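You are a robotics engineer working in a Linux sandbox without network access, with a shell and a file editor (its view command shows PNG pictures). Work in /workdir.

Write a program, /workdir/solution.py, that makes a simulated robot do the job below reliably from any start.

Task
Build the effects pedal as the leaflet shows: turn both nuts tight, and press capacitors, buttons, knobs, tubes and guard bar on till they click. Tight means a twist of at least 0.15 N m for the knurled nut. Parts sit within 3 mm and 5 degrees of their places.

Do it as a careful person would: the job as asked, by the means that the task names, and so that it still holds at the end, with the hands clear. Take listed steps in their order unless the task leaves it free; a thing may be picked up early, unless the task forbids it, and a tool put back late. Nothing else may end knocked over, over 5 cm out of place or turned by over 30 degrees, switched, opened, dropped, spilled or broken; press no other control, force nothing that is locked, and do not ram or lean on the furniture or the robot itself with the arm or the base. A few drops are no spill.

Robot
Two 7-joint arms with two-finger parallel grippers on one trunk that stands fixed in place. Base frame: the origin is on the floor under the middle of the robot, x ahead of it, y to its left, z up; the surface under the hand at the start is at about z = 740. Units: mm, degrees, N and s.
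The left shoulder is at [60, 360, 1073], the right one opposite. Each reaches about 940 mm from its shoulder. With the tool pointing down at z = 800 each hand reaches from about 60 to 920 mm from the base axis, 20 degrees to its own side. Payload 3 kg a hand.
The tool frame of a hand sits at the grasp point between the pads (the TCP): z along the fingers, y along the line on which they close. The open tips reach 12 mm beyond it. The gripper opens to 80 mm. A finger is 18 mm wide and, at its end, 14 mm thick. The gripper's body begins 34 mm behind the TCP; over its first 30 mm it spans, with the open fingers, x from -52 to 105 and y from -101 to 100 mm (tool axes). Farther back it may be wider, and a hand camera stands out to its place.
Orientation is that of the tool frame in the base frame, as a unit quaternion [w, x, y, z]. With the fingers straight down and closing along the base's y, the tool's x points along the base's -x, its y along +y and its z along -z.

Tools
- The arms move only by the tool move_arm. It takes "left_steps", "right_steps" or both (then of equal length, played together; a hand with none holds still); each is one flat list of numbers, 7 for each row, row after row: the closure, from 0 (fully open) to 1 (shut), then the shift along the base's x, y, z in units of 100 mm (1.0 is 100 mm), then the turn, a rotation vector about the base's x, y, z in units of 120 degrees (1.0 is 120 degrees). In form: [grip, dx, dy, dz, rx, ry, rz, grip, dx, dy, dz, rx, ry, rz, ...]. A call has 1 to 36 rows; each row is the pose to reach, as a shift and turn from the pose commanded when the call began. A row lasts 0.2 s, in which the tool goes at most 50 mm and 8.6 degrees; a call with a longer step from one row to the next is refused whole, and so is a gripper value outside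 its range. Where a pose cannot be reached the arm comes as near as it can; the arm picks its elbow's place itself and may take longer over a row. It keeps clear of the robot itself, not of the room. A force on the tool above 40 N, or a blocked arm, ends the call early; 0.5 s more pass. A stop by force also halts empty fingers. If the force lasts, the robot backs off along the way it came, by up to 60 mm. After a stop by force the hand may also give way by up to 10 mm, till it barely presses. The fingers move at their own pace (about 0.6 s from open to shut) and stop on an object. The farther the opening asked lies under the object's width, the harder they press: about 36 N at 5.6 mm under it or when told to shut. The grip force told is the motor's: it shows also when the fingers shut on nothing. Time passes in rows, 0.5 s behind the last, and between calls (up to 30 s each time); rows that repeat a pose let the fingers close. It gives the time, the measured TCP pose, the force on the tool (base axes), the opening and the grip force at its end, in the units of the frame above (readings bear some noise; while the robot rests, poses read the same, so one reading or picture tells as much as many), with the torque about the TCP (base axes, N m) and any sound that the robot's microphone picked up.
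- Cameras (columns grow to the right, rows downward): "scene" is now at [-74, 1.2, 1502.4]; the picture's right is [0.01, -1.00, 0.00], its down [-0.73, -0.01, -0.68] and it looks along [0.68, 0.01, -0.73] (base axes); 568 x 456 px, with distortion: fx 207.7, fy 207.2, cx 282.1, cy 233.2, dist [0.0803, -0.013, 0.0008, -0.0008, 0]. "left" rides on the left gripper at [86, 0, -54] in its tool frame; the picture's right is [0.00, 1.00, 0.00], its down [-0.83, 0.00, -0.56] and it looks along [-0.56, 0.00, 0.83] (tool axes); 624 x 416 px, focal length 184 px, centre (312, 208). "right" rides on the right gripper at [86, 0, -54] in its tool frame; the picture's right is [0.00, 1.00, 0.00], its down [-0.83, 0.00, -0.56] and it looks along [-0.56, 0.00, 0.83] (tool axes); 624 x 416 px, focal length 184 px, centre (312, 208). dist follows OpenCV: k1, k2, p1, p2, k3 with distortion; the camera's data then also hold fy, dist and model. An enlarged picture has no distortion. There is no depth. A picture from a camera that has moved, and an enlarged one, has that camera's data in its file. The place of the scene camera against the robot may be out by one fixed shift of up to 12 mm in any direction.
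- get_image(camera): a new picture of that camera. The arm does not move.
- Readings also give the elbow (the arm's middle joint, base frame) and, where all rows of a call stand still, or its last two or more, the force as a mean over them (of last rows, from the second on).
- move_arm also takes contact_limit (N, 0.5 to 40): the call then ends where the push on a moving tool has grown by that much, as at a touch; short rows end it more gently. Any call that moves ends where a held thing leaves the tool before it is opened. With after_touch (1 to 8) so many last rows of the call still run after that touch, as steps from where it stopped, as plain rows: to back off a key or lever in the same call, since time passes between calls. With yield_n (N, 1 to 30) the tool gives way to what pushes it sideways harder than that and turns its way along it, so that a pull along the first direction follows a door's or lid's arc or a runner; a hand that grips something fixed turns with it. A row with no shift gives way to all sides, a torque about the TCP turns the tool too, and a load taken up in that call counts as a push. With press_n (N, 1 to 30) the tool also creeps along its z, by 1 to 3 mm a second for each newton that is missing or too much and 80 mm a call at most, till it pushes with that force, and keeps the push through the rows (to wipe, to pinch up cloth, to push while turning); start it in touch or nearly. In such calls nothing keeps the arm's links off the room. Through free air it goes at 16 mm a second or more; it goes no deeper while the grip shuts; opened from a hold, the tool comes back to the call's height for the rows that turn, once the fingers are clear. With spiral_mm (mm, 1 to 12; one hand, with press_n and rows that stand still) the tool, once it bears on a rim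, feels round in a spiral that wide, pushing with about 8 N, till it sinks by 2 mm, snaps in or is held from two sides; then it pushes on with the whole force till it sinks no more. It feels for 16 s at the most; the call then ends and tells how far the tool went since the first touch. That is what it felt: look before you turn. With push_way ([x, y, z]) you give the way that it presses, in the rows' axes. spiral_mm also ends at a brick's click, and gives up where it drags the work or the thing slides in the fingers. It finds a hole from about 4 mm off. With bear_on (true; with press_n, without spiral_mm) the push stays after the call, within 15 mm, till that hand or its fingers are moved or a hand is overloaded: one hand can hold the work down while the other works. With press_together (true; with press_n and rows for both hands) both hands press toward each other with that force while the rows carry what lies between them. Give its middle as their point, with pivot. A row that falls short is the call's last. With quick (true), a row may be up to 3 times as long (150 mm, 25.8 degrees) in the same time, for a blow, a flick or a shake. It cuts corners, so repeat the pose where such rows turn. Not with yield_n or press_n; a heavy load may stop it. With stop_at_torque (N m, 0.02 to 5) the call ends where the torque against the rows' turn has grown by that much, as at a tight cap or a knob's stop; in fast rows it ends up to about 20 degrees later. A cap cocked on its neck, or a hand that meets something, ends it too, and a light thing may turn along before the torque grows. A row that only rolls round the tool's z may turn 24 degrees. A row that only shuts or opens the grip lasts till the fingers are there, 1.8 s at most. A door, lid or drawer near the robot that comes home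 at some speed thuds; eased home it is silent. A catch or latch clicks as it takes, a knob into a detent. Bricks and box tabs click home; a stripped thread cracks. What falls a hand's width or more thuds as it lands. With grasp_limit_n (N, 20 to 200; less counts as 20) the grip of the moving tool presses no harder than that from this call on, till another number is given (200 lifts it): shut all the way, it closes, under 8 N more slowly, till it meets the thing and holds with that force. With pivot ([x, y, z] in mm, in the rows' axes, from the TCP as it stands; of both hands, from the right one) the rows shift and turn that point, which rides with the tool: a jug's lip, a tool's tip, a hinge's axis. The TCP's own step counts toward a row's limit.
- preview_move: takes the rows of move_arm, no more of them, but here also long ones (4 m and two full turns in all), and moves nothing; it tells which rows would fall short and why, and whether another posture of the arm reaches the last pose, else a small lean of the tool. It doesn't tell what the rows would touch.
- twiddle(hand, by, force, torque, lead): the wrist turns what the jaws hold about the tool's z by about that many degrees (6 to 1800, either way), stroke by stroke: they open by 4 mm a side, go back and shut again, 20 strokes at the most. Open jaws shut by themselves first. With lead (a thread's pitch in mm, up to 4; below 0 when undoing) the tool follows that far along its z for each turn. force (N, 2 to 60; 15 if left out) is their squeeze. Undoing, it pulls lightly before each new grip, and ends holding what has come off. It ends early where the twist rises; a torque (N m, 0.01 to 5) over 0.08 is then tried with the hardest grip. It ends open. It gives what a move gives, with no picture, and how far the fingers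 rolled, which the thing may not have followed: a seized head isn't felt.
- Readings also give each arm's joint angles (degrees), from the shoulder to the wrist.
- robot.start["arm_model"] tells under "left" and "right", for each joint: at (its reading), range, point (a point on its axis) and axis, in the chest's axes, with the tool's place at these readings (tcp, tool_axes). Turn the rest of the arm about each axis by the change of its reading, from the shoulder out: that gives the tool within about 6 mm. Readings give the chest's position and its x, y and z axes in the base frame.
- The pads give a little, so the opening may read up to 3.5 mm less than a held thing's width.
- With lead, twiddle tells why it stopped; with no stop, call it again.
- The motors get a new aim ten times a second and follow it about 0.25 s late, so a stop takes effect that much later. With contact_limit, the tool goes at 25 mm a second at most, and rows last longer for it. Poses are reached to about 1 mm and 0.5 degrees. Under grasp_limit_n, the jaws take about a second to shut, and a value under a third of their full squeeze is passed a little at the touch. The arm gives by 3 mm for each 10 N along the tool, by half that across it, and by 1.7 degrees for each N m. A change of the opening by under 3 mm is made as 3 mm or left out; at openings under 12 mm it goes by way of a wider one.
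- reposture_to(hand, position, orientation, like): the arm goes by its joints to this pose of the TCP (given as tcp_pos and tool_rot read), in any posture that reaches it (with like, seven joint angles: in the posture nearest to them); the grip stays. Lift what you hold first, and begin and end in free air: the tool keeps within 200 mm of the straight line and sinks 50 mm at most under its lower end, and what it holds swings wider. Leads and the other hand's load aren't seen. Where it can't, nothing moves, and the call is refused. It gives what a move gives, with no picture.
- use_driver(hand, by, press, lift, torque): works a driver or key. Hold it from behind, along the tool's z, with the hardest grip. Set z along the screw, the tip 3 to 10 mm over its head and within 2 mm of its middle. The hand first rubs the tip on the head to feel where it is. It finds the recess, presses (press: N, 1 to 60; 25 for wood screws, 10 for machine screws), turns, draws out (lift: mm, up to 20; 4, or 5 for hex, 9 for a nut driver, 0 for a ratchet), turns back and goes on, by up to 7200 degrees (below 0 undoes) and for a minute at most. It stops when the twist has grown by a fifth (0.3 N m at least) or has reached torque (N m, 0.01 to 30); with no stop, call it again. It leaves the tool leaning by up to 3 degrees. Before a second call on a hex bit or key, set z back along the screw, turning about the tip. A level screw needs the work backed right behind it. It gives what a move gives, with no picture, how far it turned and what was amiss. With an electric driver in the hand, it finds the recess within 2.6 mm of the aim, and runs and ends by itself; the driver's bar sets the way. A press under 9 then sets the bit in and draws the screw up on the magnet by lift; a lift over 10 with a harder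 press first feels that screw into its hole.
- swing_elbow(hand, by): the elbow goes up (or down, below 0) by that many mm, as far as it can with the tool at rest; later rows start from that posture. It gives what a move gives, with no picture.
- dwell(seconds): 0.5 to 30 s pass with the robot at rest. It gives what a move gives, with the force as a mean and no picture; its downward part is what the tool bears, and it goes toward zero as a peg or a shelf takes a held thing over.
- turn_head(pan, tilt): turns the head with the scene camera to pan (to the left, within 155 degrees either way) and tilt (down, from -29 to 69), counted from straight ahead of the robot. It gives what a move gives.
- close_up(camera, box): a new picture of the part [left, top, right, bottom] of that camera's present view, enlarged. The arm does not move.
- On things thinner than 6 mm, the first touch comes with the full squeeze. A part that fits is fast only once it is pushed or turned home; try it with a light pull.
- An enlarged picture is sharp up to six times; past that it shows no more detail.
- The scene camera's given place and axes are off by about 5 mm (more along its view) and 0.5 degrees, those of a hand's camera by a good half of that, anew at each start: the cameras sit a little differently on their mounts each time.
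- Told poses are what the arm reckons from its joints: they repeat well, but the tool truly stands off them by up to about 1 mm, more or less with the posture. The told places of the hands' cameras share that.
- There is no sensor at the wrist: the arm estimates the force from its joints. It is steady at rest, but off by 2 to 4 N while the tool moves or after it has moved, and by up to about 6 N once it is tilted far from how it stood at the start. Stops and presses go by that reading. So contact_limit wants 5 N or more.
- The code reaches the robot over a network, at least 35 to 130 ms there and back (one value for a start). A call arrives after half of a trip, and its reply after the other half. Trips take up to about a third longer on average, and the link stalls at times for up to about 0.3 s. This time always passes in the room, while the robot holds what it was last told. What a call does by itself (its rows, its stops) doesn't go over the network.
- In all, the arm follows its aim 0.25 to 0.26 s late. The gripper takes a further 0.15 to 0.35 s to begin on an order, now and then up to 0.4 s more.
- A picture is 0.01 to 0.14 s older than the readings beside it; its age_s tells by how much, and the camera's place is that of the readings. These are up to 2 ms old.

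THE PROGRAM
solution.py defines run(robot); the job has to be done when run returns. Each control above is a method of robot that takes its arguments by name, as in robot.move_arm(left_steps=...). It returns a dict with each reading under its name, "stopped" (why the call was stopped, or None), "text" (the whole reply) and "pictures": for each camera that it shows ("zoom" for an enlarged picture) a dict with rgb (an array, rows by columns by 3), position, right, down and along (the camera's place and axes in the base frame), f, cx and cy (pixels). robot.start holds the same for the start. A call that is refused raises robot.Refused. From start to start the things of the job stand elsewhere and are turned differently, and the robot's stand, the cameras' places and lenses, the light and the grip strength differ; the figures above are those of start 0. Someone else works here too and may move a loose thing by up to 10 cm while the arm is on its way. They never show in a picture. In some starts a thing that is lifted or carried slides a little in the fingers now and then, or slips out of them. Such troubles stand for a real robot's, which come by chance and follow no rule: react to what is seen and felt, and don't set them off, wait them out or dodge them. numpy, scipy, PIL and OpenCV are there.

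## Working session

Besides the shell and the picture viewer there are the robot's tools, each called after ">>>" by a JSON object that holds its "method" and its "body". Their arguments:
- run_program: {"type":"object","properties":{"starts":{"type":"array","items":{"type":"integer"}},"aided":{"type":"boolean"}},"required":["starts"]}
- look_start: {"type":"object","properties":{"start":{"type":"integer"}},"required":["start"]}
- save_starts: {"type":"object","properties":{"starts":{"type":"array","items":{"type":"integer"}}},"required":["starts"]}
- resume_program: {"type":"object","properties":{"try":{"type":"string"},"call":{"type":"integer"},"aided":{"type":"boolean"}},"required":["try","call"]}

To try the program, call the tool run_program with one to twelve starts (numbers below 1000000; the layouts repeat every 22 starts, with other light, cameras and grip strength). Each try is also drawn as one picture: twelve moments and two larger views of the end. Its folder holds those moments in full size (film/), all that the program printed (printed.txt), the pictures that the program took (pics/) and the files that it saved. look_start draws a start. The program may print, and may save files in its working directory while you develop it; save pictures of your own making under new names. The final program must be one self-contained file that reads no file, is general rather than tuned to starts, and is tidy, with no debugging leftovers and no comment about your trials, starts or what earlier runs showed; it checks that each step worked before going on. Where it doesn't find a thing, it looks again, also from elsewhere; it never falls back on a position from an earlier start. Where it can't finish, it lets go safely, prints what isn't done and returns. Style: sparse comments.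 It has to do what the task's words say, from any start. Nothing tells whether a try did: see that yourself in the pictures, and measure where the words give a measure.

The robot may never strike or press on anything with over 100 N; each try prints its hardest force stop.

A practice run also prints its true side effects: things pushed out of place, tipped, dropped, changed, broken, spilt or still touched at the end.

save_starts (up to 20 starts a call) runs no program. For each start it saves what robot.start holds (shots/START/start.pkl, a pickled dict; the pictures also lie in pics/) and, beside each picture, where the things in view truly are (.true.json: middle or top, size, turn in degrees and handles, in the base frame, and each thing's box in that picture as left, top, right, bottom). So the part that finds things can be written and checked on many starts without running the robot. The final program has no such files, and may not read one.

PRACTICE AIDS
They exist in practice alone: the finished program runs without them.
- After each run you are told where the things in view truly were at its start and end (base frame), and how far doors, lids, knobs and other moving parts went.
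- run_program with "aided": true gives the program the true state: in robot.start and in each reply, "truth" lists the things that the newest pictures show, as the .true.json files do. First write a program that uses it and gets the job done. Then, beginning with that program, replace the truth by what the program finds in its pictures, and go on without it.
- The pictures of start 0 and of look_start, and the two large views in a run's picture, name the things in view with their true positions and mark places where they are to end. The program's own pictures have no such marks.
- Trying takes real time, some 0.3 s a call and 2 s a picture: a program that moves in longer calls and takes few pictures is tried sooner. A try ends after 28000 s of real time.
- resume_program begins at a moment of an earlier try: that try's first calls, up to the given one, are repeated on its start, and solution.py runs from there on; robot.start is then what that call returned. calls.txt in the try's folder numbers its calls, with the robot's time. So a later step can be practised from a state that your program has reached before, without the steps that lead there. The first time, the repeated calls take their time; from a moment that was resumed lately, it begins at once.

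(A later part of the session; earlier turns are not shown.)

```bash
cd /workdir; cat src/00*.py src/05*.py src/10*.py src/30*.py src/35*.py
```

```text
import time, pickle, numpy as np
DEV = dict(log=None, n=0, pics=[], tag='', t0=time.time(), truth=None, t=0)
def log(*a):
    if DEV['log'] is None: DEV['log'] = open('log.txt', 'w') if DEV.get('live') else __import__('sys').stdout
    with np.printoptions(precision=1, suppress=True, linewidth=200):
        print(*[round(float(x), 2) if isinstance(x, (float, np.floating)) else x for x in a], file=DEV['log'], flush=True)
def note_call(tool, args, r):
    DEV['n'] += 1
    if r.get('truth'): DEV['truth'] = r['truth']
    DEV['t'] = r.get('t', DEV['t'])
    if tool == 'close_up': return
    h = args.get('hand') or ('left' if 'left_steps' in args else 'right')
    extra = [l[:170] for l in r['text'].split('\n') if not l.startswith(('left_', 'right_', 'chest', 'head', 't:', 'stops so far')) and 'joints allow' not in l]
    opt = {k: v for k, v in args.items() if not k.endswith('steps') and k not in ('hand', 'position', 'orientation', 'like')}
    log(f"  .{DEV['n']} {tool[:4]} {h[0]}", r.get(h + '_tcp_pos'), 'F', r.get(h + '_contact_force'), 'w', r.get(h + '_width'), 'j', [int(v) for v in r.get(h + '_joint angles', [])], opt or '', *extra)
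def note_picture(p):
    p.id = len(DEV['pics'])
    DEV['pics'].append(dict(n=DEV['n'], tag=DEV['tag'], hand=p.arm.name, tool=(p.tool.p, p.tool.R), pos=p.told.p, f=p.f, c=p.centre, mount=(p.mount.error.p, p.mount.error.R),
        arms=[((a.pose.p, a.pose.R), a.width) for a in p.arm.rig.arms], truth=DEV['truth']))
    pickle.dump(DEV['pics'], open('index.pkl', 'wb'))
from copy import copy
from functools import cache, cached_property

import cv2
import numpy as np
from scipy.spatial.transform import Rotation

X, Y, Z = np.eye(3)


def vec(*v):
    return np.array(v, float)


def norm(v):
    return float(np.linalg.norm(v))


def unit(v):
    return v / (np.linalg.norm(v, axis=-1, keepdims=True) + 1e-12)


def grid(*axes):
    return np.stack(np.meshgrid(*axes, indexing="ij"), -1).reshape(-1, len(axes)).astype(float)


def ramp(v, lo, hi):
    return np.clip((v - lo) / (hi - lo), 0, 1)


def spin(rotvec):
    return cv2.Rodrigues(np.radians(np.asarray(rotvec, float)))[0]


def turn(axis, degrees):
    return spin(unit(axis) * degrees)


def rotvec(R):
    return Rotation.from_matrix(R).as_rotvec(degrees=True)


def angle(a, b):
    return float(np.degrees(np.arccos(np.clip(unit(a) @ unit(b), -1, 1))))


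def swing(a, b):
    """The smallest rotation that takes direction a to direction b."""
    axis = np.cross(a, b)
    if norm(axis) < 1e-9:
        axis = np.cross(a, X if abs(a[0]) < 0.9 * norm(a) else Y)
    return turn(axis, angle(a, b))


def heading(degrees):
    return vec(np.cos(np.radians(degrees)), np.sin(np.radians(degrees)), 0)


def bearing(v):
    return float(np.degrees(np.arctan2(v[1], v[0])))


def wrap(degrees, period=360):
    return (degrees + period / 2) % period - period / 2


class Pose:
    def __init__(self, p=(0, 0, 0), R=None):
        self.p = np.array(p, float)
        self.R = np.eye(3) if R is None else np.array(R, float)

    def __matmul__(self, other):
        if isinstance(other, Pose):
            return Pose(self.p + self.R @ other.p, self.R @ other.R)
        return np.asarray(other, float) @ self.R.T + self.p

    @property
    def inv(self):
        return Pose(-self.R.T @ self.p, self.R.T)

    @property
    def axis(self):
        return self.R[:, 2]

    def shifted(self, d):
        return Pose(self.p + d, self.R)

    def nudged(self, d):
        return Pose(self.p + d[:3], spin(d[3:6]) @ self.R)

    def toward(self, other, share):
        return self.nudged(share * self.gap(other))

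    def gap(self, other):
        return np.r_[other.p - self.p, rotvec(other.R @ self.R.T)]


class Box:
    def __init__(self, x, y, z):
        self.lo, self.hi = np.sort(np.array([x, y, z], float)).T

    @cached_property
    def points(self):
        P = grid(*(np.linspace(a, b, int((b - a) / 12) + 2) for a, b in zip(self.lo, self.hi)))
        return P[self.distance(P) > -0.01]

    def span(self, eye, rays, inset):
        rays = np.where(abs(rays) < 1e-9, 1e-9, rays)
        a, b = (self.lo + inset - eye) / rays, (self.hi - inset - eye) / rays
        return np.minimum(a, b).max(-1), np.maximum(a, b).min(-1)

    def distance(self, P):
        d = np.maximum(self.lo - P, P - self.hi)
        return np.linalg.norm(np.maximum(d, 0), axis=-1) + np.minimum(d.max(-1), 0)


class Post:
    """An upright cylinder."""

    def __init__(self, r, z, at=(0, 0)):
        self.r, self.z, self.at = r, z, np.array(at, float)

    @cached_property
    def points(self):
        levels = np.linspace(*self.z, int((self.z[1] - self.z[0]) / 12) + 2)
        return vec(*[vec(*self.at, z) + self.r * heading(a) for z in levels for a in range(0, 360, 45)])

    def span(self, eye, rays, inset):
        e, d = eye[:2] - self.at, rays[..., :2]
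        a, b = (d * d).sum(-1) + 1e-12, d @ e
        disc = b * b - a * (e @ e - (self.r - inset) ** 2)
        root = np.sqrt(np.maximum(disc, 0))
        dz = np.where(abs(rays[..., 2]) < 1e-9, 1e-9, rays[..., 2])
        lo, hi = (self.z[0] + inset - eye[2]) / dz, (self.z[1] - inset - eye[2]) / dz
        near = np.maximum((-b - root) / a, np.minimum(lo, hi))
        far = np.minimum((-b + root) / a, np.maximum(lo, hi))
        return near, np.where(disc > 0, far, -np.inf)

    def distance(self, P):
        radial = np.linalg.norm(P[..., :2] - self.at, axis=-1) - self.r
        axial = np.maximum(self.z[0] - P[..., 2], P[..., 2] - self.z[1])
        outside = np.hypot(np.maximum(radial, 0), np.maximum(axial, 0))
        return outside + np.minimum(np.maximum(radial, axial), 0)


class Placed:
    def __init__(self, solid, pose):
        self.solid, self.pose = solid, pose

    @property
    def points(self):
        return self.pose @ self.solid.points

    def span(self, eye, rays, inset):
        return self.solid.span(self.pose.inv @ eye, rays @ self.pose.R, inset)

    def distance(self, P):
        return self.solid.distance(self.pose.inv @ P)


def hidden(P, eye, solids, inset):
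    out = np.zeros(P.shape[:-1], bool)
    for solid in solids:
        near, far = solid.span(eye, P - eye, inset)
        out |= (near < far) & (near < 1) & (far > 0)
    return out


# ---------------------------------------------------------------- the arms

DOWN = np.diag([-1.0, 1.0, -1.0])
TIP, PAD, FINGER = 12.1, 8.75, 14.1
EYE = vec(85.7, 0, -53.8)
EYE_AXES = vec([0, 1, 0], [-0.828, 0, -0.561], [-0.561, 0, 0.828]).T


class Trouble(Exception):
    """Something went otherwise than planned."""


class Lost(Trouble):
    """Things are no longer where they were seen."""


def downward(yaw):
    return turn(Z, yaw) @ DOWN


def hand_solids(width):
    steps = ((0, FINGER, -6.4, TIP), (8, 20, -15, -6.4), (9, 26, -34, -15))
    fingers = [Box((-PAD, PAD), (s * (width / 2 + a), s * (width / 2 + b)), (lo, hi))
               for s in (-1, 1) for a, b, lo, hi in steps]
    return fingers + [Box((-12, 12), (-101, 101), (-50, -34)), Box((-20, 20), (-101, 101), (-110, -50))]


def wrist_solids():
    return [Box((-52, 0), (-18, 18), (-90, -42)), Box((70, 106), (-13, 13), (-88, -44)), Post(48, (-135, -110)),
            Post(88, (-260, -135))]


@cache
def finger_points(width):
    levels = ((TIP, 4.5, 0, FINGER), (10.8, 7.4, 0, FINGER), (7.5, PAD, 0, FINGER), (3, PAD, 0, FINGER),
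              (-2, PAD, 0, FINGER), (-7, PAD, 0, 15), (-14, 10, 12, 20), (-22, 11, 10, 26), (-29, 11, 10, 26))
    return vec(*[(u * x, s * (width / 2 + y), z) for z, x, a, b in levels for s in (-1, 1)
                 for u in (-1, -0.35, 0.35, 1) for y in np.linspace(a, b, 4)])


def body_points():
    P = [(u * x, y, z) for x, z, end in ((11, -34, 88), (14, -46, 100), (18, -66, 101), (23, -100, 101))
         for u in (-1, 0, 1) for y in np.linspace(-end, end, 21)]
    P += [(x, y, z) for x, z in ((-28, -42), (-40, -42), (-52, -42), (-52, -58), (-52, -74), (-52, -90))
          for y in (-18, -6, 6, 18)]
    P += [(x, y, z) for x, z in ((88, -44), (79, -51), (70, -58), (97, -58), (106, -72), (60, -72), (40, -80))
          for y in (-13, 0, 13)]
    P += [r * heading(a) + z * Z for r, z in ((48, -110), (88, -135), (60, -200)) for a in range(0, 360, 15)]
    return vec(*P)


BODY = body_points()


class Arm:
    def __init__(self, rig, name):
        self.rig, self.robot, self.name = rig, rig.robot, name
        self.side = 1 if name == "left" else -1
        start = self.robot.start
        chest = Pose(start["chest position"], np.array(start["chest axes"]).T)
        self.shoulder = chest @ start["arm_model"][name]["point"][0]
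        self.lens = start["pictures"][name]
        self.mount, self.opening, self.parked = Mount(), 80.0, False
        self.load = self.grasp = self.in_hand = None
        self.failures = []

    def reading(self, key):
        return self.rig.state[f"{self.name}_{key}"]

    @property
    def pose(self):
        w, x, y, z = self.reading("tool_rot")
        return Pose(self.reading("tcp_pos"), Rotation.from_quat([x, y, z, w]).as_matrix())

    @property
    def width(self):
        return float(self.reading("width"))

    @property
    def force(self):
        return np.array(self.reading("contact_force"), float)

    def azimuth(self, p):
        return bearing(p - self.shoulder)

    def wrist(self, pose):
        """The tool's lean, its yaw, and how far that yaw is from the middle of the last joint's range."""
        lean = swing(-Z, pose.axis)
        middle = self.azimuth(pose.p - 207 * pose.axis) - 45 * self.side
        off = wrap(bearing(-(lean.T @ pose.R)[:, 0]) - middle)
        return rotvec(lean), middle + off, off

    def slack(self, pose):
        """How much further the arm could stretch, in mm."""
        d = pose.p - 207 * pose.axis - self.shoulder
        along = d @ pose.axis
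        return 719 - np.hypot(along, norm(d - along * pose.axis) - 88)

    def strain(self, pose):
        """How awkward the pose is for the arm; infinite if it is out of reach."""
        if pose.axis[2] > -0.5 or not 4 < (slack := self.slack(pose)) < 500:
            return np.inf
        twist, across = abs(self.wrist(pose)[2]), -self.side * pose.p[1]
        if twist > 150 or across > 320:
            return np.inf
        return float(3 * ramp(slack, 35, 0) + 3 * ramp(slack, 450, 500) + twist / 150 + 3 * ramp(twist, 120, 150)
                     + 6 * ramp(across, 60, 320) + 3 * (1 + pose.axis[2]))

    def shuns(self, pose):
        """Whether the arm has failed at much the same pose."""
        return any(norm(gap[:3]) < 15 and norm(gap[3:]) < 14 for gap in map(pose.gap, self.failures))

    def between(self, a, b, shares):
        (lean0, yaw0, _), (lean1, yaw1, _) = self.wrist(a), self.wrist(b)
        return [Pose(a.p + s * (b.p - a.p), spin(lean0 + s * (lean1 - lean0)) @ downward(yaw0 + s * (yaw1 - yaw0)))
                for s in shares]

    def leg(self, a, b, step):
        (lean0, yaw0, _), (lean1, yaw1, _) = self.wrist(a), self.wrist(b)
        n = max(norm(b.p - a.p) / step, (norm(lean1 - lean0) + 1.1 * abs(yaw1 - yaw0)) / 8)
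        pace = np.ones(int(np.ceil(n + 1e-6)))
        if n > 2 and step > 10:
            pace = np.r_[0.5, pace[1:], 0.5]
        return self.between(a, b, np.cumsum(pace) / pace.sum())

    def rows(self, poses):
        start = self.pose
        return [float(v) for pose in poses for v in (1 - self.opening / 80, *(start.gap(pose) / np.repeat([100, 120], 3)))]

    def play(self, poses, **options):
        self.parked = False
        reply = self.rig.call("move_arm", **{self.name + "_steps": self.rows(poses)}, **options)
        if self.load and (self.width < self.grasp.least / 2 or "left the tool" in (reply["stopped"] or "")):
            name, self.load = self.load.kind.name, None
            raise Lost(f"the {name} slipped out of the {self.name} hand")
        return reply

    def path(self, goals, step):
        stops = [self.pose, *goals]
        return [pose for a, b in zip(stops, goals) for pose in self.leg(a, b, step)]

    def move(self, *goals, step=45, **options):
        """Goes through the goals; tells whether it got to the last one unstopped."""
        path = self.path(goals, step)
        while path:
            n = 1
            while n < min(35, len(path)) and norm(self.pose.gap(path[n])[3:]) < 160:
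                n += 1
            rows, path = path[:n], path[n:]
            reply = self.play(rows + rows[-1:], **options)
            miss = self.pose.gap(rows[-1])
            if reply["stopped"] or norm(miss[:3]) > 4 or norm(miss[3:]) > 1.5:
                return False
        return True

    def settle(self, goal):
        """Goes to a nearby goal, and works off what the joints' friction leaves of the way."""
        self.move(goal, step=20)
        for _ in range(2):
            miss = self.pose.gap(goal)
            if norm(miss[:2]) > 0.3 or norm(miss[3:]) > 0.3:
                self.play([goal] * 2)

    @property
    def twisted(self):
        return abs(self.reading("joint angles")[2]) > 70

    def untwist(self):
        """Brings the elbow back up over the line from the shoulder to the hand."""
        like = [-self.side * self.azimuth(self.pose.p), 5, 0, 130, 0, 50, 0]
        try:
            self.rig.call("reposture_to", hand=self.name, position=list(self.reading("tcp_pos")),
                          orientation=list(self.reading("tool_rot")), like=like)
        except self.robot.Refused as refusal:
            log('refused', refusal)  #DEV
            self.rig.call("swing_elbow", hand=self.name, by=150)

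    def push(self, force, rows=4, **options):
        return self.play([self.pose] * rows, press_n=force, push_way=[0, 0, -1], **options)

    def grip(self, opening):
        self.opening = float(np.clip(opening, 0, 80))
        self.play([self.pose] * 3)
        return self.width

    def look(self, points, margin=0.0):
        """An enlarged picture that takes in the points."""
        height, width = self.lens["rgb"].shape[:2]
        v = (self.pose @ Pose(EYE, EYE_AXES) @ self.mount.error).inv @ np.reshape(points, (-1, 3))
        depth = np.maximum(v[:, 2:], 30)
        uv = vec(self.lens["cx"], self.lens["cy"]) + self.lens["f"] * v[:, :2] / depth
        pad = self.lens["f"] * margin / depth * np.linalg.norm(v, axis=1, keepdims=True) / depth
        lo, hi, full = (uv - pad).min(0), (uv + pad).max(0), vec(width, height)
        size = full * np.clip(((hi - lo) / full).max(), 1 / 6, 1)
        corner = np.clip((lo + hi - size) / 2, 0, full - size)
        reply = self.rig.call("close_up", camera=self.name, box=[int(round(v)) for v in (*corner, *(corner + size))])
        return self.picture(reply["pictures"]["zoom"])

    def picture(self, data):
        blinds = [(arm.pose, hand_solids(arm.width)) for arm in self.rig.arms]
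        picture = Picture(data, self.mount, self.pose, blinds)
        picture.arm = self
        note_picture(picture)  #DEV
        return picture


class Rig:
    def __init__(self, robot):
        self.robot, self.state, self.heard = robot, dict(robot.start), ""
        self.arms = self.left, self.right = Arm(self, "left"), Arm(self, "right")

    def other(self, arm):
        return self.right if arm is self.left else self.left

    def call(self, tool, **arguments):
        reply = getattr(self.robot, tool)(**arguments)
        self.state.update(reply)
        self.heard += reply["text"]
        note_call(tool, arguments, reply)  #DEV
        return reply


# ---------------------------------------------------------------- the parts
# Pedal frame: x from the switches toward the tubes, z up from the underside of the base.

SIDES = (-1, 1)
SWITCHES = [(-36, 52 * s) for s in SIDES]


def like(tint, red, blue, width):
    return np.exp(-((tint[..., 0] - red) ** 2 + (tint[..., 1] - blue) ** 2) / width ** 2)


def wooden(tint):
    return like(tint, 0.32, -0.45, 0.2)


class Kind(Model):
    """A sort of part. The cue rates tints for it and is high at its spots, over a patch of the given radius.
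    Rests are the attitudes in which it can lie, each with the height of its origin."""

    def __init__(self, name, solids, edges, cue, spots, patch, size, rests, glass=False):
        super().__init__(solids, edges, glass)
        self.name, self.cue, self.spots, self.patch = name, cue, vec(*spots), patch
        self.size, self.rests, self.big = size, rests, size > 50
        self.points, self.round = np.concatenate([solid.points for solid in solids]), False

    def distance(self, P):
        return np.min([solid.distance(P) for solid in self.solids], 0)


def yawed(height, step, span=360, R=np.eye(3)):
    return [(turn(Z, yaw) @ R, height) for yaw in np.arange(0, span, step)]


def round_kind(name, r, half, edges, cue, spots, patch, solids=None):
    rests = [(np.eye(3), half)] + yawed(r, 12, 360 if solids else 180, turn(Y, 90))
    kind = Kind(name, solids or [Post(r, (-half, half))], edges, cue, spots, patch, np.hypot(r, half), rests, bool(solids))
    kind.round, kind.radius, kind.half = True, r, half
    return kind


def plain_kind(name, r, half, bevel, tone, cue):
    post = Post(r - 0.1, (bevel - half, half - bevel))
    spots = [0.8 * r * heading(a) + s * half * Z for a in range(0, 360, 60) for s in (-0.7, 0, 0.5)]
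    kind = round_kind(name, r, half, lambda eye: [post_outline(post, eye, tone)], cue, spots, r - 1.5)
    kind.opaque = []
    return kind


def base_kind():
    slabs = [Box((-62, 62), (-80, 80), (0, 5)), Box((-59, 59), (-77, 77), (0, 12))]
    bodies = [Box((x - 9.8, x + 9.8), (y - 9.7, y + 9.7), (12, 45)) for x, y in SWITCHES]
    stems = [Post(r, z, at) for at in SWITCHES for r, z in ((6, (45, 59)), (4, (59, 68)))]
    bracket = [Box((-52.5, -15.5), (20.7 * s, 23.5 * s), (12, 18.5)) for s in SIDES]
    bracket += [Box((-34 + 15.7 * t, -34 + 18.5 * t), (10.1 * s, 23.5 * s), (12, 18.5)) for s in SIDES for t in SIDES]
    standoffs = [Post(4, (12, 17), (x, 62.5 * s)) for x in (4, 48) for s in SIDES]
    pins = [Post(2, (17, 26), (4, 62.5 * s)) for s in SIDES]

    def edges(eye):
        return ([frame((-62, 62), (-80, 80), 4.8, LIGHT, 4)] + [box_outline(b, eye, BLUE) for b in bodies]
                + [box_outline(b, eye, DARK) for b in bracket] + [limbs(p, eye, ANY) for p in stems]
                + [post_outline(p, eye, YELLOW, 12) for p in standoffs])

    return Kind("base", slabs + bodies + stems + bracket + standoffs + pins, edges,
                lambda t: np.maximum(like(t, 0.12, -0.09, 0.12), ramp(t[..., 2], 0.2, 0.4)),
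                grid((-8, 8), (-30, 0, 30), [12]), 65, 120, yawed(0, 5))


def board_kind():
    plate = Box((-28, 28), (-68, 68), (0, 2))
    sockets = [Post(11, (2, 22), (14, 24 * s)) for s in SIDES]
    pots, bushes, shafts = ([Post(r, z, (-19, y)) for y in (-44, 0, 44)]
                            for r, z in ((8, (2, 14)), (4.4, (14, 31)), (3, (31, 42.5))))
    rings = [Post(9.6, (2, 7), (14, 53 * s)) for s in SIDES]

    def edges(eye):
        return ([box_outline(plate, eye, GREEN)] + [post_outline(p, eye, ANY) for p in sockets + pots]
                + [post_outline(p, eye, ANY, 12) for p in shafts] + [limbs(p, eye, YELLOW) for p in bushes]
                + [rim(7.1, 22, DARK, p.at) for p in sockets] + [post_outline(p, eye, -GREEN) for p in rings]
                + [rim(2.7, 2, -GREEN, (-22, 62.5 * s), 12) for s in SIDES])

    return Kind("circuit board", [plate] + sockets + pots + bushes + shafts + rings, edges,
                lambda t: ramp(-t[..., 1], 0.1, 0.22) * ramp(-t[..., 0], -0.08, 0.04),
                grid([-3], (-60, -22, 0, 22, 60), [2]), 55, 80, yawed(4, 6))


def cover_kind():
    shell = Box((-62, 62), (-80, 80), (0, 41.5))
    bushes = [Post(7, (41.5, 46.5), (40, 58 * s)) for s in SIDES]
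    holes = [rim(6.8, 41.5, -RED, at) for at in SWITCHES] + [rim(5.4, 41.5, -RED, (7, y), 16) for y in (-44, 0, 44)]
    holes += [rim(12.4, 41.5, -RED, (40, 24 * s), 36) for s in SIDES]
    holes += [rim(r, 46.5, tone, p.at, n) for p in bushes for r, tone, n in ((7, -RED, 20), (3.5, DARK, 12))]
    return Kind("cover", [shell] + bushes, lambda eye: [box_outline(shell, eye, RED, 4)] + holes,
                lambda t: ramp(t[..., 0], 0.55, 0.8), grid((-20, 20), (-70, -20, 20, 70), [41.5]), 70, 110, yawed(0, 5))


def stand_kind():
    posts = [Post(10.75, (0, 10.5), (0, 58 * s)) for s in SIDES]
    spots = [vec(*p.at, 10.5) + 8 * heading(a) for p in posts for a in range(0, 360, 60)]
    return Kind("stand", posts, lambda eye: [post_outline(p, eye, YELLOW) for p in posts], wooden, spots, 9, 70,
                yawed(0, 4, 180))


def bar_kind():
    rods = [Placed(Post(4, (-52, 52)), Pose(59 * Z, turn(X, 90)))]
    rods += [Placed(Post(4, (0, 61)), Pose(58 * s * Y)) for s in SIDES]

    def edges(eye):
        return [moved(limbs(rod.solid, rod.pose.inv @ eye, ANY), rod.pose) for rod in rods]

    return Kind("guard bar", rods, edges, None, [(0, 0, 59)], 4, 90, [])


def leaflet_kind():
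    up = turn(Y, 28) @ Z
    edges = [line(-211 * Y, 211 * Y, -up, -YELLOW, 8)]
    edges += [line(211 * s * Y, 211 * s * Y + 250 * up, s * Y, LIGHT, 8) for s in SIDES]
    board = Placed(Box((-2, 60), (-213, 213), (-3, 320)), Pose(R=turn(Y, 28)))
    return Kind("leaflet", [board], lambda eye: edges, None, [], 0, 400, yawed(0, 4, 49, turn(Z, -24)), True)


def transformer_kind():
    core, tape = Box((-14.75, 14.75), (-19.8, 19.8), (-11.7, 11.6)), Box((-15.1, 15.1), (-20, 20), (-12.1, 12.1))
    corners = vec((-15.1, -12.1), (15.1, -12.1), (15.1, 12.1), (-15.1, 12.1))
    band = [line((a[0], 8.76 * s, a[1]), (b[0], 8.76 * s, b[1]), s * Y, YELLOW, 2)
            for a, b in zip(corners, np.roll(corners, 1, 0)) for s in SIDES]

    def edges(eye):
        dark, yellow = box_outline(core, eye, DARK, 2), box_outline(tape, eye, YELLOW, 2)
        return [dark[abs(dark[:, 0, 1]) > 9.5], yellow[abs(yellow[:, 0, 1]) < 8]] + band

    kind = Kind("transformer", [Box((-15, 15), (-20, 20), (-12, 12))], edges, lambda t: ramp(-t[..., 1], 0.6, 0.9),
                grid((-8, 0, 8), (-4, 4), (-6, 6)), 9, 28, yawed(12, 9, 180) + yawed(15, 9, 180, turn(Y, 90)))
    kind.opaque = [core]
    return kind


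def nut_kind():
    def edges(eye):
        face = 5 if eye[2] > 0 else -5
        side = post_outline(Post(11.6, (-5, 5)), eye, ANY, 16)
        return [rim(11.6, face, ANY, n=32), rim(6.86, face, ANY), side[side[:, 0, 2] != face]]

    def cue(t):
        return np.maximum(like(t, 0.12, -0.09, 0.1), ramp(t[..., 2], 0.2, 0.4) * like(t, 0.12, -0.09, 0.2))

    kind = round_kind("nut", 12, 5, edges, cue, [9.3 * heading(a) + 5 * Z for a in range(0, 360, 45)], 11)
    kind.opaque = []
    return kind


def tube_kind():
    def edges(eye):
        discs = [arc(8.85, 12.8 * end + 0.6 * s, eye, s * Z, LIGHT) for end in SIDES for s in SIDES]
        return discs + [limbs(Post(10.6, (-15, 17)), eye, ANY, 2.5), limbs(Post(6.9, (-9, 10)), eye, DARK, 2.5),
                        limbs(Post(6.4, (-23, -19.6)), eye, DARK, 1), arc(6.4, -22.4, eye, -Z, DARK),
                        arc(10.3, 17.8, eye, -Z, ANY), arc(8, 25.4, eye, Z, ANY)]

    solids = [Post(6.5, (-27, -17)), Post(10.3, (-17, 19)), Post(7, (19, 31))]
    return round_kind("tube", 10.3, 27, edges, lambda t: ramp(-t[..., 2], 0, 0.25) * like(t, 0.12, -0.1, 0.25),
                      grid([0], [0], (-7, -2, 3, 8)), 9, solids)


def pad_model(width):
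    edges = []
    for s in SIDES:
        def y(v):
            return s * (width / 2 + v)

        edges += [line((PAD, y(9.32), -5), (PAD, y(9.32), 6), s * Y, DARK, 0.7),
                  line((-7, y(8.55), -6.4), (6, y(8.55), -6.4), s * Y, DARK, 0.8),
                  line((7.1, y(1), 9.85), (7.1, y(8), 9.85), Z, DARK, 0.7),
                  line((-PAD, y(1), -6.45), (-PAD, y(7), -6.45), -X, DARK, 0.7)]
    return Model([], lambda eye: edges)


BASE, BOARD, COVER, STAND, BAR = base_kind(), board_kind(), cover_kind(), stand_kind(), bar_kind()
LEAFLET, TRANSFORMER, NUT, TUBE = leaflet_kind(), transformer_kind(), nut_kind(), tube_kind()
CAPACITOR = plain_kind("capacitor", 7, 10, 0.1, BLUE, lambda t: ramp(t[..., 1] - t[..., 0], 0.2, 0.45))
BUTTON = plain_kind("button", 11.5, 7.5, 0.25, DARK, lambda t: ramp(-t[..., 2], 0.2, 0.45) * like(t, 0.12, -0.1, 0.3))
CREAM_KNOB = plain_kind("cream knob", 9.5, 8.5, 0.5, ANY, lambda t: like(t, 0.17, -0.26, 0.13) * ramp(t[..., 2], -0.4, 0))
YELLOW_KNOB = plain_kind("yellow knob", 9.5, 8.5, 0.5, YELLOW, lambda t: ramp(-t[..., 1], 0.6, 0.9))
TEAL_KNOB = plain_kind("teal knob", 9.5, 8.5, 0.5, TEAL, lambda t: ramp(-t[..., 0], 0.1, 0.3) * like(t, t[..., 0], -0.1, 0.3))cat: 'src/00*.py': No such file or directory
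```

```bash
cd /workdir; cat src/20*.py src/40*.py
```

```text
# ---------------------------------------------------------------- pictures and edge models

# How the colour inside an edge differs from that outside it; ANY takes every contrast.
ANY, LIGHT, DARK = vec(0, 0, 0), unit(vec(1, 1, 1)), unit(vec(-1, -1, -1))
RED, GREEN, BLUE = unit(vec(2, -1, -1)), unit(vec(-1, 1.6, -0.6)), unit(vec(-1, 0, 1))
YELLOW, TEAL = unit(vec(1, 1, -2)), unit(vec(-2, 1, 1))


class Picture:
    def __init__(self, data, mount, tool=None, blinds=()):
        self.rgb = np.asarray(data["rgb"], np.float32)
        self.height, self.width = self.rgb.shape[:2]
        self.f, self.centre = float(data["f"]), vec(data["cx"], data["cy"]) - 0.5
        axes = np.array([data["right"], data["down"], data["along"]], float).T
        self.told = Pose(data["position"], Rotation.from_matrix(axes).as_matrix())
        self.mount, self.tool, self.blinds = mount, tool, blinds
        self.soft = cv2.GaussianBlur(self.rgb, (0, 0), 0.8)

    @property
    def camera(self):
        return self.told @ self.mount.error

    def project(self, P, camera=None):
        v = (camera or self.camera).inv @ P
        return self.centre + self.f * v[..., :2] / np.maximum(v[..., 2:], 1.0)

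    def rays(self, uv):
        d = (np.asarray(uv, float) - self.centre) / self.f
        return np.concatenate([d, np.ones_like(d[..., :1])], -1) @ self.camera.R.T

    def on_level(self, uv, z):
        eye, d = self.camera.p, self.rays(uv)
        return eye + d * (z - eye[2]) / np.minimum(d[..., 2:], -1e-3)

    def shows(self, P, border=3):
        uv, eye = self.project(P), self.camera.p
        ok = (uv > border).all(-1) & (uv < vec(self.width, self.height) - 1 - border).all(-1)
        for pose, solids in self.blinds:
            ok &= ~hidden(pose.inv @ P, pose.inv @ eye, solids, -0.7)
        return ok

    def sample(self, uv, image=None):
        image = self.soft if image is None else image
        flat = np.asarray(uv, np.float32).reshape(-1, 2)
        grid = np.concatenate([flat, np.zeros((-len(flat) % 256 + 256, 2), np.float32)]).reshape(-1, 256, 2)
        out = cv2.remap(image, grid, None, cv2.INTER_LINEAR, borderMode=cv2.BORDER_REPLICATE)
        return out.reshape(-1, *image.shape[2:])[:len(flat)].reshape(uv.shape[:-1] + image.shape[2:])

    def colour(self, P):
        return self.sample(self.project(P))

    def light(self, P):
        return np.log(self.colour(P).mean(-1) + 4)

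    @cached_property
    def tints(self):
        """Red and blue against green, and brightness against the surroundings, as logarithms."""
        logs = np.log(self.soft + 4)
        grey = cv2.resize(self.soft.mean(2), None, fx=0.25, fy=0.25, interpolation=cv2.INTER_AREA)
        around = cv2.resize(cv2.medianBlur(grey.astype(np.uint8), 31), (self.width, self.height))
        return np.dstack([logs[..., 0] - logs[..., 1], logs[..., 2] - logs[..., 1],
                          np.log((self.soft.mean(2) + 4) / (around + np.float32(4)))])

    def tint(self, P):
        return self.sample(self.project(P), self.tints) - self.mount.cast

    def scale(self, p):
        """Pixels for each mm at p."""
        return self.f / max((self.camera.inv @ p)[2], 20.0)


class Mount:
    """How a camera truly sits against its told place, and the tint in which it shows the mat."""

    def __init__(self):
        self.error, self.cast = Pose(), np.zeros(3)


def edge(P, along, outward, tone):
    return np.stack(np.broadcast_arrays(P, along, outward, tone), 1)


def moved(edges, pose):
    return np.concatenate([(pose @ edges[:, 0])[:, None], edges[:, 1:3] @ pose.R.T, edges[:, 3:]], 1)


def line(a, b, outward, tone, step=2.5):
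    a, b = np.asarray(a, float), np.asarray(b, float)
    n = max(2, int(norm(b - a) / step))
    return edge(a + np.outer((np.arange(n) + 0.5) / n, b - a), unit(b - a), outward, tone)


def rim(r, z, tone, at=(0, 0), n=24):
    t = (np.arange(n) + 0.5) * 2 * np.pi / n
    out = np.stack([np.cos(t), np.sin(t), 0 * t], 1)
    return edge(vec(*at, z) + r * out, np.cross(Z, out), out, tone)


def arc(r, z, eye, outward, tone):
    """The part of a rim that faces the eye."""
    e = rim(r, z, tone, n=32)
    e = e[e[:, 2] @ unit(eye * vec(1, 1, 0)) > 0.25]
    e[:, 2] = outward
    return e


def frame(x, y, z, tone, step=2.5, skip=1.0):
    sides = [line((v, y[0] + skip, z), (v, y[1] - skip, z), s * X, tone, step) for v, s in zip(x, (-1, 1))]
    sides += [line((x[0] + skip, v, z), (x[1] - skip, v, z), s * Y, tone, step) for v, s in zip(y, (-1, 1))]
    return np.concatenate(sides)


def limbs(post, eye, tone, step=1.5):
    """The two straight edges of a cylinder's silhouette."""
    d = eye[:2] - post.at
    if norm(d) < 1.2 * post.r:
        return np.zeros((0, 4, 3))
    half = np.degrees(np.arccos(post.r / norm(d)))
    sides = [heading(bearing(d) + s * half) for s in (-1, 1)]
    return np.concatenate([line(vec(*post.at, post.z[0]) + post.r * n, vec(*post.at, post.z[1]) + post.r * n,
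                                n, tone, step) for n in sides])


def post_outline(post, eye, tone, n=32):
    parts = [limbs(post, eye, tone)]
    for z, sign in zip(post.z, (-1, 1)):
        e = rim(post.r, z, tone, post.at, n)
        e = e[(((eye - e[:, 0]) * e[:, 2]).sum(1) > 0) != (sign * (eye[2] - z) > 0)]
        e[:, 2] += sign * Z
        parts.append(e)
    return np.concatenate(parts)


def box_outline(box, eye, tone, step=2.5, inner=None):
    parts, ends = [], (box.lo, box.hi)
    for k in range(3):
        i, j = (k + 1) % 3, (k + 2) % 3
        for si in (0, 1):
            for sj in (0, 1):
                a, b, out = box.lo.copy(), box.hi.copy(), np.zeros(3)
                a[i] = b[i] = ends[si][i]
                a[j] = b[j] = ends[sj][j]
                a[k], b[k], out[i], out[j] = a[k] + 1, b[k] - 1, 2 * si - 1, 2 * sj - 1
                facing = int(out[i] * (eye[i] - a[i]) > 0) + int(out[j] * (eye[j] - a[j]) > 0)
                if facing == 1 or (facing == 2 and inner is not None):
                    parts.append(line(a, b, out, tone if facing == 1 else inner, step))
    return np.concatenate(parts)


class Model:
    """A part: solids that take up room, and the edges that it shows to an eye."""

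    def __init__(self, solids, edges, glass=False):
        self.solids, self.edges = solids, edges
        self.opaque = [] if glass else solids


class Trace:
    """The visible edges of a model at a pose in one picture."""

    def __init__(self, picture, model, pose):
        eye = pose.inv @ picture.camera.p
        e = np.concatenate(model.edges(eye))
        e = e[~hidden(e[:, 0], eye, model.opaque, 0.35)]
        self.expected = len(e)
        e = e[picture.shows(pose @ e[:, 0])]
        self.picture, self.P, self.tone = picture, e[:, 0], e[:, 3]
        self.uv = picture.project(pose @ self.P)
        self.along = unit(picture.project(pose @ (self.P + 0.1 * e[:, 1])) - self.uv)
        normal = self.along[:, ::-1] * vec(1, -1)
        outward = picture.project(pose @ (self.P + 0.1 * e[:, 2])) - self.uv
        self.normal = normal * np.where((normal * outward).sum(1) < 0, -1, 1)[:, None]

    def contrast(self, reach):
        """The wanted contrast, and the plain one, at each pixel along each edge's normal."""
        s = np.arange(-reach - 3, reach + 4)
        uv = self.uv[:, None] + s[:, None] * self.normal[:, None]
        v = sum(self.picture.sample(uv + k * self.along[:, None]) for k in (-1.5, 0, 1.5)) / 3
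        step = v[:, 2:-4] - v[:, 4:-2]
        ratio = step / ((v[:, :-6] + v[:, 6:]) / 2 + 14)
        free = ~self.tone.any(1)
        wanted = np.where(free[:, None], np.linalg.norm(ratio, axis=2), (ratio * self.tone[:, None]).sum(2))
        return wanted, np.linalg.norm(step, axis=2)

    def match(self, reach, least=0.04):
        wanted, plain = self.contrast(reach + 2)
        s, rows = np.arange(-reach - 2, reach + 3), np.arange(len(wanted))
        merit = np.sqrt(np.maximum(wanted, 0)) * np.exp(-0.35 * (s / reach) ** 2)
        peak = (wanted[:, 2:-2] >= wanted[:, 1:-3]) & (wanted[:, 2:-2] >= wanted[:, 3:-1])
        k = 2 + np.argmax(merit[:, 2:-2] * peak, 1)
        self.weight = np.clip(wanted[rows, k] / least - 1, 0, 1) * peak[rows, k - 2]
        k = k + np.argmax([plain[rows, k + d] for d in (-1, 0, 1)], 0) - 1
        a, b, c = (plain[rows, k + d] for d in (-1, 0, 1))
        offset = s[k] + np.clip(0.5 * (a - c) / np.minimum(a - 2 * b + c, -1e-6), -0.7, 0.7)
        self.found = self.uv + offset[:, None] * self.normal
        return self

    def misses(self, pose, camera=None):
        return ((self.picture.project(pose @ self.P, camera) - self.found) * self.normal).sum(1)


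def solve(misses, weight, spread, start, width):
    """Robust least squares; spread is how far each unknown may stray from zero."""
    x = np.array(start, float)
    r = misses(x)
    J = np.stack([(misses(x + 0.01 * d) - r) / 0.01 for d in np.eye(len(x))], 1)
    step, prior = np.zeros(len(x)), 1 / np.asarray(spread, float) ** 2
    for k in range(8):
        w = weight / (1 + ((r + J @ step) / (width * max(1, 3 - k / 2))) ** 2) ** 2 / 4
        step = -np.linalg.solve(J.T @ (J * w[:, None]) + np.diag(prior), J.T @ (w * r) + prior * x)
    return x + step


class Fit:
    """A model's pose, drawn onto the edges in some pictures. Quality is the share of edges found."""

    def __init__(self, model, pose, pictures, spread, reaches=(3, 1.5, 0.8, 0.5), held=False):
        def placed(x, picture):
            return picture.tool @ pose.nudged(x) if held else pose.nudged(x)

        def misses(x):
            return np.concatenate([t.misses(placed(x, t.picture)) for t in traces])

        x, self.quality, self.seen = np.zeros(6), 0.0, 0.0
        for reach in reaches:
            traces = [Trace(p, model, placed(x, p)) for p in pictures]
            expected = max(t.expected for t in traces)
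            traces = [t for t in traces if len(t.P) > 3]
            if not traces:
                break
            pixels = [max(2, round(reach * t.picture.scale(placed(x, t.picture).p))) for t in traces]
            weight = np.concatenate([t.match(n).weight for t, n in zip(traces, pixels)])
            x = solve(misses, weight, spread, x, max(1.0, np.mean(pixels) / 3))
            slack = np.concatenate([[max(1.5, 0.3 * n / reach)] * len(t.P) for t, n in zip(traces, pixels)])
            self.quality = float(np.mean(weight / (1 + (misses(x) / slack) ** 4)))
            self.seen = len(weight) / expected
        self.pose = pose.nudged(x)


def level_shifts(radius, step):
    steps = step * np.arange(-int(radius / step), int(radius / step) + 1)
    shifts = grid(steps, steps, [0])
    return shifts[np.linalg.norm(shifts, axis=1) <= radius + 0.1]


def sweep(model, poses, pictures, shifts, step):
    """The poses, each under the shift at which its edges show most clearly; the clearest first."""
    found = []
    for pose in poses:
        total, count, least = np.zeros(len(shifts)), 0, 1
        for picture in pictures:
            trace = Trace(picture, model, pose)
            stride = 1 + trace.expected // 120
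            keep = slice(None, None, stride)
            P, tone = pose @ trace.P[keep], trace.tone[keep]
            count, least = count + len(P), max(least, 0.6 * trace.expected / stride)
            if len(P):
                uv = picture.project(P + shifts[:, None])
                across = max(1.2, 0.7 * step * picture.scale(pose.p)) * trace.normal[keep]
                inside, outside = picture.sample(uv - across), picture.sample(uv + across)
                ratio = (inside - outside) / ((inside + outside) / 2 + 14)
                wanted = np.where(tone.any(1), (ratio * tone).sum(2), 0.7 * np.linalg.norm(ratio, axis=2))
                total += np.tanh(np.maximum(wanted, -0.03) / 0.25).sum(1)
        found.append((total.max() / max(count, least), pose.shifted(shifts[total.argmax()])))
    return [pose for _, pose in sorted(found, key=lambda f: -f[0])]


# ---------------------------------------------------------------- finding things

TRAY = 9
CELL = 1.5


class Thing:
    def __init__(self, kind, pose, score=1.0):
        self.kind, self.pose, self.score = kind, pose, score
        self.fixed = self.inspected = self.carried = False
        self.setbacks = 0

    @property
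    def pose(self):
        return self._pose

    @pose.setter
    def pose(self, pose):
        self._pose, self.points = pose, pose @ self.kind.points
        self.bounds = self.points.min(0), self.points.max(0)

    def distance(self, P):
        return self.kind.distance(self.pose.inv @ P)

    def overlaps(self, other):
        return (norm(self.pose.p - other.pose.p) < self.kind.size + other.kind.size and
                min(other.distance(np.vstack([self.points, self.pose.p])).min(), self.distance(other.points).min()) < -3)


class Bench:
    """The mat on its tray, the table around it, and what is known to be on them."""

    def __init__(self, middle):
        self.level, self.middle, self.things, self.mistakes = middle[2], middle, [], []
        self.mat, self.half = Pose(middle), vec(400, 500)
        xs, ys = np.arange(-250, 235, CELL), np.arange(-460, 460, CELL)
        self.cells = middle + grid(xs, ys, [0]).reshape(len(xs), len(ys), 3)
        self.bare = np.zeros(self.cells.shape[:2], bool)

    def of(self, kind):
        return [thing for thing in self.things if thing.kind is kind]

    def inside(self, P):
        """How far within the tray's border."""
        return (self.half - abs((self.mat.inv @ P)[..., :2])).min(-1)

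    def floor(self, P, overhang=0):
        return self.level - TRAY * (self.inside(P) < -overhang)

    def over_floor(self, P):
        above = P[:, 2] - self.level
        return np.minimum(above + TRAY, np.maximum(above, -self.inside(P)))

    def clearance(self, P, ignore=(), limit=20):
        """The distance of each point from the nearest thing, up to the limit."""
        gap, lo, hi = np.full(len(P), float(limit)), P.min(0) - limit, P.max(0) + limit
        for thing in self.things:
            low, high = thing.bounds
            if thing not in ignore and (low < hi).all() and (high > lo).all():
                near = ((P > low - limit) & (P < high + limit)).all(1)
                if near.any():
                    gap[near] = np.minimum(gap[near], thing.distance(P[near]))
        return gap

    def screened(self, P, eye, own):
        """The share of the points that large things hide from the eye."""
        near = [t for t in self.things if t.kind.big and t not in own and norm(t.pose.p - P[0]) < 300]
        return float(hidden(P, eye, [Placed(solid, t.pose) for t in near for solid in t.kind.opaque], 0).mean())

    def rectangle(self, mask):
        """The pose and half sizes of the smallest rectangle around the cells."""
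        centre, size, degrees = cv2.minAreaRect((self.cells[mask] - self.middle)[:, :2].astype(np.float32))
        return Pose(self.middle + vec(*centre, 0), turn(Z, degrees)), vec(*size) / 2


class View:
    """Pictures from one camera position, laid out on the bench's cells at a height."""

    def __init__(self, pictures, bench, height=10):
        self.pictures, self.bench, self.eye = pictures, bench, pictures[0].camera.p
        self.P = P = bench.cells + height * Z
        self.tints, self.source = np.zeros(P.shape, np.float32), np.full(P.shape[:2], -1)
        best = np.zeros(P.shape[:2])
        for k, picture in enumerate(pictures):
            uv = picture.project(P)
            merit = np.minimum(np.minimum(uv, vec(picture.width, picture.height) - uv).min(-1), 60) * picture.f
            take = merit > best
            take[take] = picture.shows(P[take])
            self.tints[take], self.source[take], best[take] = picture.tint(P[take]), k, merit[take]
        self.free = (self.source >= 0).astype(np.uint8)

    def slid(self, P, z):
        """The points, moved along their lines of sight to a level."""
        return self.eye + (P - self.eye) * (z - self.eye[2]) / np.minimum(P[..., 2:] - self.eye[2], -40)

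    def blank(self, thing):
        for solid in thing.kind.solids:
            cells = (self.slid(thing.pose @ solid.points, self.P[0, 0, 2]) - self.P[0, 0]) / CELL
            hull = cv2.convexHull(np.round(cells[:, 1::-1]).astype(np.int32))
            cv2.fillConvexPoly(self.free, hull, 0)
            cv2.polylines(self.free, [hull], True, 0, 3)

    def peaks(self, cue, radius, count):
        """The cells around which a patch of the cue stands out most."""
        cue = (cue * self.free).astype(np.float32)
        narrow, wide = (cv2.GaussianBlur(cue, (0, 0), k * radius / CELL) for k in (0.7, 1.6))
        response, found = (narrow - 0.8 * wide) * (self.source >= 0), []
        while len(found) < count and response.max() > 0.035:
            found.append(np.unravel_index(response.argmax(), response.shape))
            cv2.circle(response, (int(found[-1][1]), int(found[-1][0])), int(1.8 * radius / CELL), 0, -1)
        return found

    def sightings(self, kind, count, cue=None):
        cue = kind.cue(self.tints) if cue is None else cue
        found = []
        for cell in self.peaks(cue, kind.patch, count):
            height = 30 if kind is COVER else 20 if kind is TRANSFORMER else 10
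            point = self.slid(self.P[cell], self.bench.floor(self.P[cell]) + height)
            around = point + 0.6 * kind.size * grid((-1, 0, 1), (-1, 0, 1), [0])
            shown = [p for p in self.pictures if p.shows(around).any()] if kind.big else []
            radius = 30 if kind.patch > 30 else 16 if kind is TUBE else 10
            found.append(locate(kind, point, shown or [self.pictures[self.source[cell]]], self.bench, radius))
        return found


def agreement(kind, pose, pictures):
    """How much more the part's place than its surroundings has the part's colour."""
    inside, outside = [], []
    for picture in pictures:
        spots = pose @ kind.spots
        halo = pose.p + (kind.size + 5) * rim(1, 0, ANY)[:, 0] @ swing(Z, picture.camera.p - pose.p).T
        spots, halo = spots[picture.shows(spots)], halo[picture.shows(halo)]
        for P, rates in ((spots, inside), (halo, outside)):
            tints = picture.tint(P)
            if len(halo) > 4:
                tints[:, 2] = picture.light(P) - np.median(picture.light(halo))
            rates += list(kind.cue(tints))
    return np.mean(inside or [0]) - (0 if kind.big else np.mean(outside or [0]))


def rated(kind, fit, pictures):
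    colour = 0.3 + 0.7 * ramp(agreement(kind, fit.pose, pictures), 0.05, 0.7 if kind is STAND else 0.5)
    return Thing(kind, fit.pose, float(colour * ramp(fit.seen, 0.15, 0.55) * fit.quality / (0.8 if kind is TUBE else 1)))


def locate(kind, point, pictures, bench, radius):
    """The thing that best explains the pictures, lying at rest within the radius of the point."""
    step = 5 if kind.patch > 30 else 2
    poses = [Pose((*point[:2], bench.floor(point) + height), R) for R, height in kind.rests]
    if kind is STAND:
        poses = [pose.shifted(58 * s * pose.R[:, 1]) for pose in poses for s in SIDES]
    poses = sweep(kind, poses, pictures, level_shifts(radius, step), step)
    upright = [pose for pose in poses[3:] if kind.round and pose.axis[2] > 0.9]
    spread = (6, 6, 4, 5, 5, 5) if kind is BOARD else (6, 6, 1, 1, 1, 5) if kind.big else (4, 4, 1.5, 8, 8, 8)
    reaches = (6, 4, 3, 2, 1.2) if step > 2 else (2.5, 1.5, 1)
    return max((rated(kind, Fit(kind, pose, pictures, spread, reaches), pictures) for pose in poses[:3] + upright),
               key=lambda thing: thing.score)


def flipped(pose):
    return pose @ Pose(R=turn(X, 180))


def at_rest(kind, pose, bench):
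    """The nearest pose in which the part lies flat."""
    ups = [(s * R[2], height) for R, height in kind.rests or [(np.eye(3), 3)] for s in SIDES]
    if kind.round:
        ups = [(np.sign(pose.axis[2]) * Z, kind.half), (unit(pose.R[2] * vec(1, 1, 0)), kind.radius)]
    up, height = max(ups, key=lambda rest: pose.R[2] @ rest[0])
    return Pose((*pose.p[:2], bench.floor(pose.p, 4) + height), swing(pose.R @ up, Z) @ pose.R)


def refine(thing, pictures, bench, radius=8):
    """The thing as close pictures show it: flat on the bench, unless a tilt explains them clearly better."""
    kind = thing.kind

    def fitted(pose, spread, reaches=(2.5, 1.5, 0.9, 0.6)):
        pose = Fit(kind, pose, pictures, spread, reaches).pose
        if kind is TUBE and sum(tube_marks(pose, picture) for picture in pictures) < 0:
            pose = flipped(pose)
        return rated(kind, Fit(kind, pose, pictures, spread, (0.8, 0.6)), pictures)

    def best(things):
        return max(things, key=lambda t: t.score)

    free, resting = (5, 5, 5, 15, 15, 15), (4, 4, 0.4, 1, 1, 8)
    starts = sweep(kind, [thing.pose], pictures, level_shifts(radius, 2), 2)
    if not kind.big:
        starts.append(locate(kind, thing.pose.p, pictures, bench, radius).pose)
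    loose = best([fitted(pose, free) for pose in starts])
    if kind is BOARD:
        return loose
    flat = best([fitted(at_rest(kind, pose, bench), resting) for pose in starts + [loose.pose]])
    others = [t for t in bench.things if t.kind is not kind or norm(t.pose.p - thing.pose.p) > 5]
    propped = abs(bench.inside(flat.pose.p)) < kind.size or any(t.distance(flat.points).min() < 1 for t in others)
    if not kind.big and (propped or flat.score < 0.6):
        tilts = [loose.pose.nudged(np.r_[0, 0, 0, 22 * heading(a)]) for a in range(0, 360, 60)]
        loose = best([loose] + [fitted(pose, free, (3, 2, 1.3, 0.9)) for pose in tilts])
    tilted = norm(loose.pose.gap(at_rest(kind, loose.pose, bench))[3:]) > 6
    return loose if loose.score > flat.score + (0.04 if propped and tilted else 0.2) else flat


def tube_marks(pose, picture):
    """Above zero if the pose has the tube's shiny cap at its top, and the striped pins at its foot."""
    out = unit((pose.inv @ picture.camera.p) * vec(1, 1, 0))

    def band(r, z):
        P = pose @ vec(*[r * turn(Z, a) @ out + (z + dz) * Z for a in range(-45, 46, 3) for dz in (-0.7, 0, 0.7)])
        return picture.light(P).reshape(-1, 3).mean(1) if picture.shows(P).mean() > 0.7 else np.zeros(31)

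    foot, top = band(6.4, -21), band(6.4, 21)
    stripes = [abs(light[4:] - light[:-4]).mean() for light in (band(6, -16.6), band(6, 16.6))]
    return (top.mean() - foot.mean()) * (top.any() and foot.any()) + stripes[0] - stripes[1]


def top_marks(thing, picture):
    """Above zero if the end that the picture shows says that the part's z points to its top."""
    kind, pose = thing.kind, thing.pose
    end = np.sign((picture.camera.p - pose.p) @ pose.axis)
    middle, ring = (pose @ np.concatenate([rim(r, end * kind.half, ANY)[:, 0] for r in radii])
                    for radii in ((0.8, 1.6, 2.4), (kind.radius - 3.5, kind.radius - 2)))
    facing = end * unit(picture.camera.p - middle[0]) @ pose.axis
    if picture.shows(middle).mean() < 0.9:
        return 0.0
    if kind is CAPACITOR:
        foot = kind.cue(picture.tint(middle)).mean()
    else:
        foot = ramp(np.median(picture.light(ring)) - np.percentile(picture.light(middle), 30), 0.06, 0.26)
    return float(end * ramp(facing, 0.15, 0.45) * (1 - 2 * foot))


def aligned(kind, pose, reference):
    """Of the poses that look like this one, the nearest to the reference."""
    if kind.round:
        sign = 1 if kind is TUBE else np.sign(pose.axis @ reference.axis)
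        return Pose(pose.p, swing(reference.axis, sign * pose.axis) @ reference.R)
    axes = [X, Y, Z] if kind is TRANSFORMER else [Z] if kind in (STAND, BAR) else []
    return min([pose] + [pose @ Pose(R=turn(axis, 180)) for axis in axes], key=lambda p: norm(p.gap(reference)[3:]))


def mat_tint(picture, P):
    """The mat is the bluest large area on the table."""
    tints = picture.tint(P[picture.shows(P)]) + picture.mount.cast
    blue = tints[:, 1] - tints[:, 0]
    return np.median(tints[blue > np.percentile(blue, 80) - 0.12], 0) * vec(1, 1, 0)


def patches(mask, least):
    """The connected patches of a mask that cover at least so many square mm."""
    n, labels, stats, _ = cv2.connectedComponentsWithStats(mask.astype(np.uint8))
    return [labels == k for k in range(1, n) if stats[k, cv2.CC_STAT_AREA] * CELL ** 2 >= least]


def find_mat(bench, views):
    plain = np.any([(like(view.tints, 0, 0, 0.11) > 0.4) & (view.free > 0) for view in views], 0)
    pieces = patches(cv2.morphologyEx(plain.astype(np.uint8), cv2.MORPH_OPEN, np.ones((5, 5))), 8000)
    if pieces:
        bench.mat, half = bench.rectangle(np.any(pieces, 0))
        bench.half, bench.bare = half + 3.5, np.any(pieces, 0)
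    return bool(pieces)


def find_leaflet(bench, pictures):
    poses = [Pose(bench.middle + vec(220, 0, -TRAY), R) for R, _ in LEAFLET.rests]
    pose = sweep(LEAFLET, poses, pictures, grid(np.arange(-72, 73, 8), np.arange(-200, 201, 10), [0]), 8)[0]
    fit = Fit(LEAFLET, pose, pictures, (20, 20, 0.5, 0.1, 0.1, 5), (14, 10, 7, 5))
    return Thing(LEAFLET, fit.pose if fit.quality > 0.4 else Pose(bench.middle + vec(180, 0, -TRAY)), fit.quality)


def find_holders(bench, views):
    """The wooden rails and rings on the mat, as blocks to keep clear of."""
    wood = np.any([(wooden(view.tints) > 0.4) & (view.free > 0) for view in views], 0) & (bench.inside(bench.cells) > 14)
    holders = []
    for patch in patches(cv2.morphologyEx(wood.astype(np.uint8), cv2.MORPH_OPEN, np.ones((2, 2))), 90):
        pose, (a, b) = bench.rectangle(patch)
        solid = Post(max(a, b), (0, 12)) if min(a, b) > 0.8 * max(a, b) else Box((-a, a), (-b, b), (0, 9))
        holders.append(Thing(Kind("holder", [solid], None, None, [], 0, np.hypot(a, b) + 6, []), pose))
    return holders


def take_stock(bench, views, wanted):
    """Adds the things that the views show to the bench, up to the wanted number of each kind."""
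    def admit(found):
        for thing in sorted(found, key=lambda t: -t.score):
            mistaken = any(kind is thing.kind and norm(p - thing.pose.p) < 8 for kind, p in bench.mistakes)
            if (thing.score > 0.4 and len(bench.of(thing.kind)) < wanted[thing.kind] and not mistaken
                    and not any(thing.overlaps(t) for t in bench.things if t.kind.cue)):
                for new in [thing] + [Thing(BAR, thing.pose.shifted(3 * Z))] * (thing.kind is STAND):
                    bench.things.append(new)
                    for view in views:
                        view.blank(new)

    def seek(kind):
        lacking = wanted[kind] - len(bench.of(kind))
        count = 0 if not lacking else 2 if kind.patch > 30 else lacking + 3
        return [thing for view in views for thing in view.sightings(
            kind, count, wooden(view.tints) * (bench.inside(view.P) > 14) if kind is STAND else None)]

    for view in views:
        for thing in bench.things:
            view.blank(thing)
    for kind in wanted:
        if kind.size > 25 and not kind.round:
            admit(seek(kind))
    admit([thing for kind in wanted if kind.round and kind not in (NUT, CREAM_KNOB) for thing in seek(kind)])
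    admit([thing for kind in wanted if kind in (NUT, CREAM_KNOB) for thing in seek(kind)])
```

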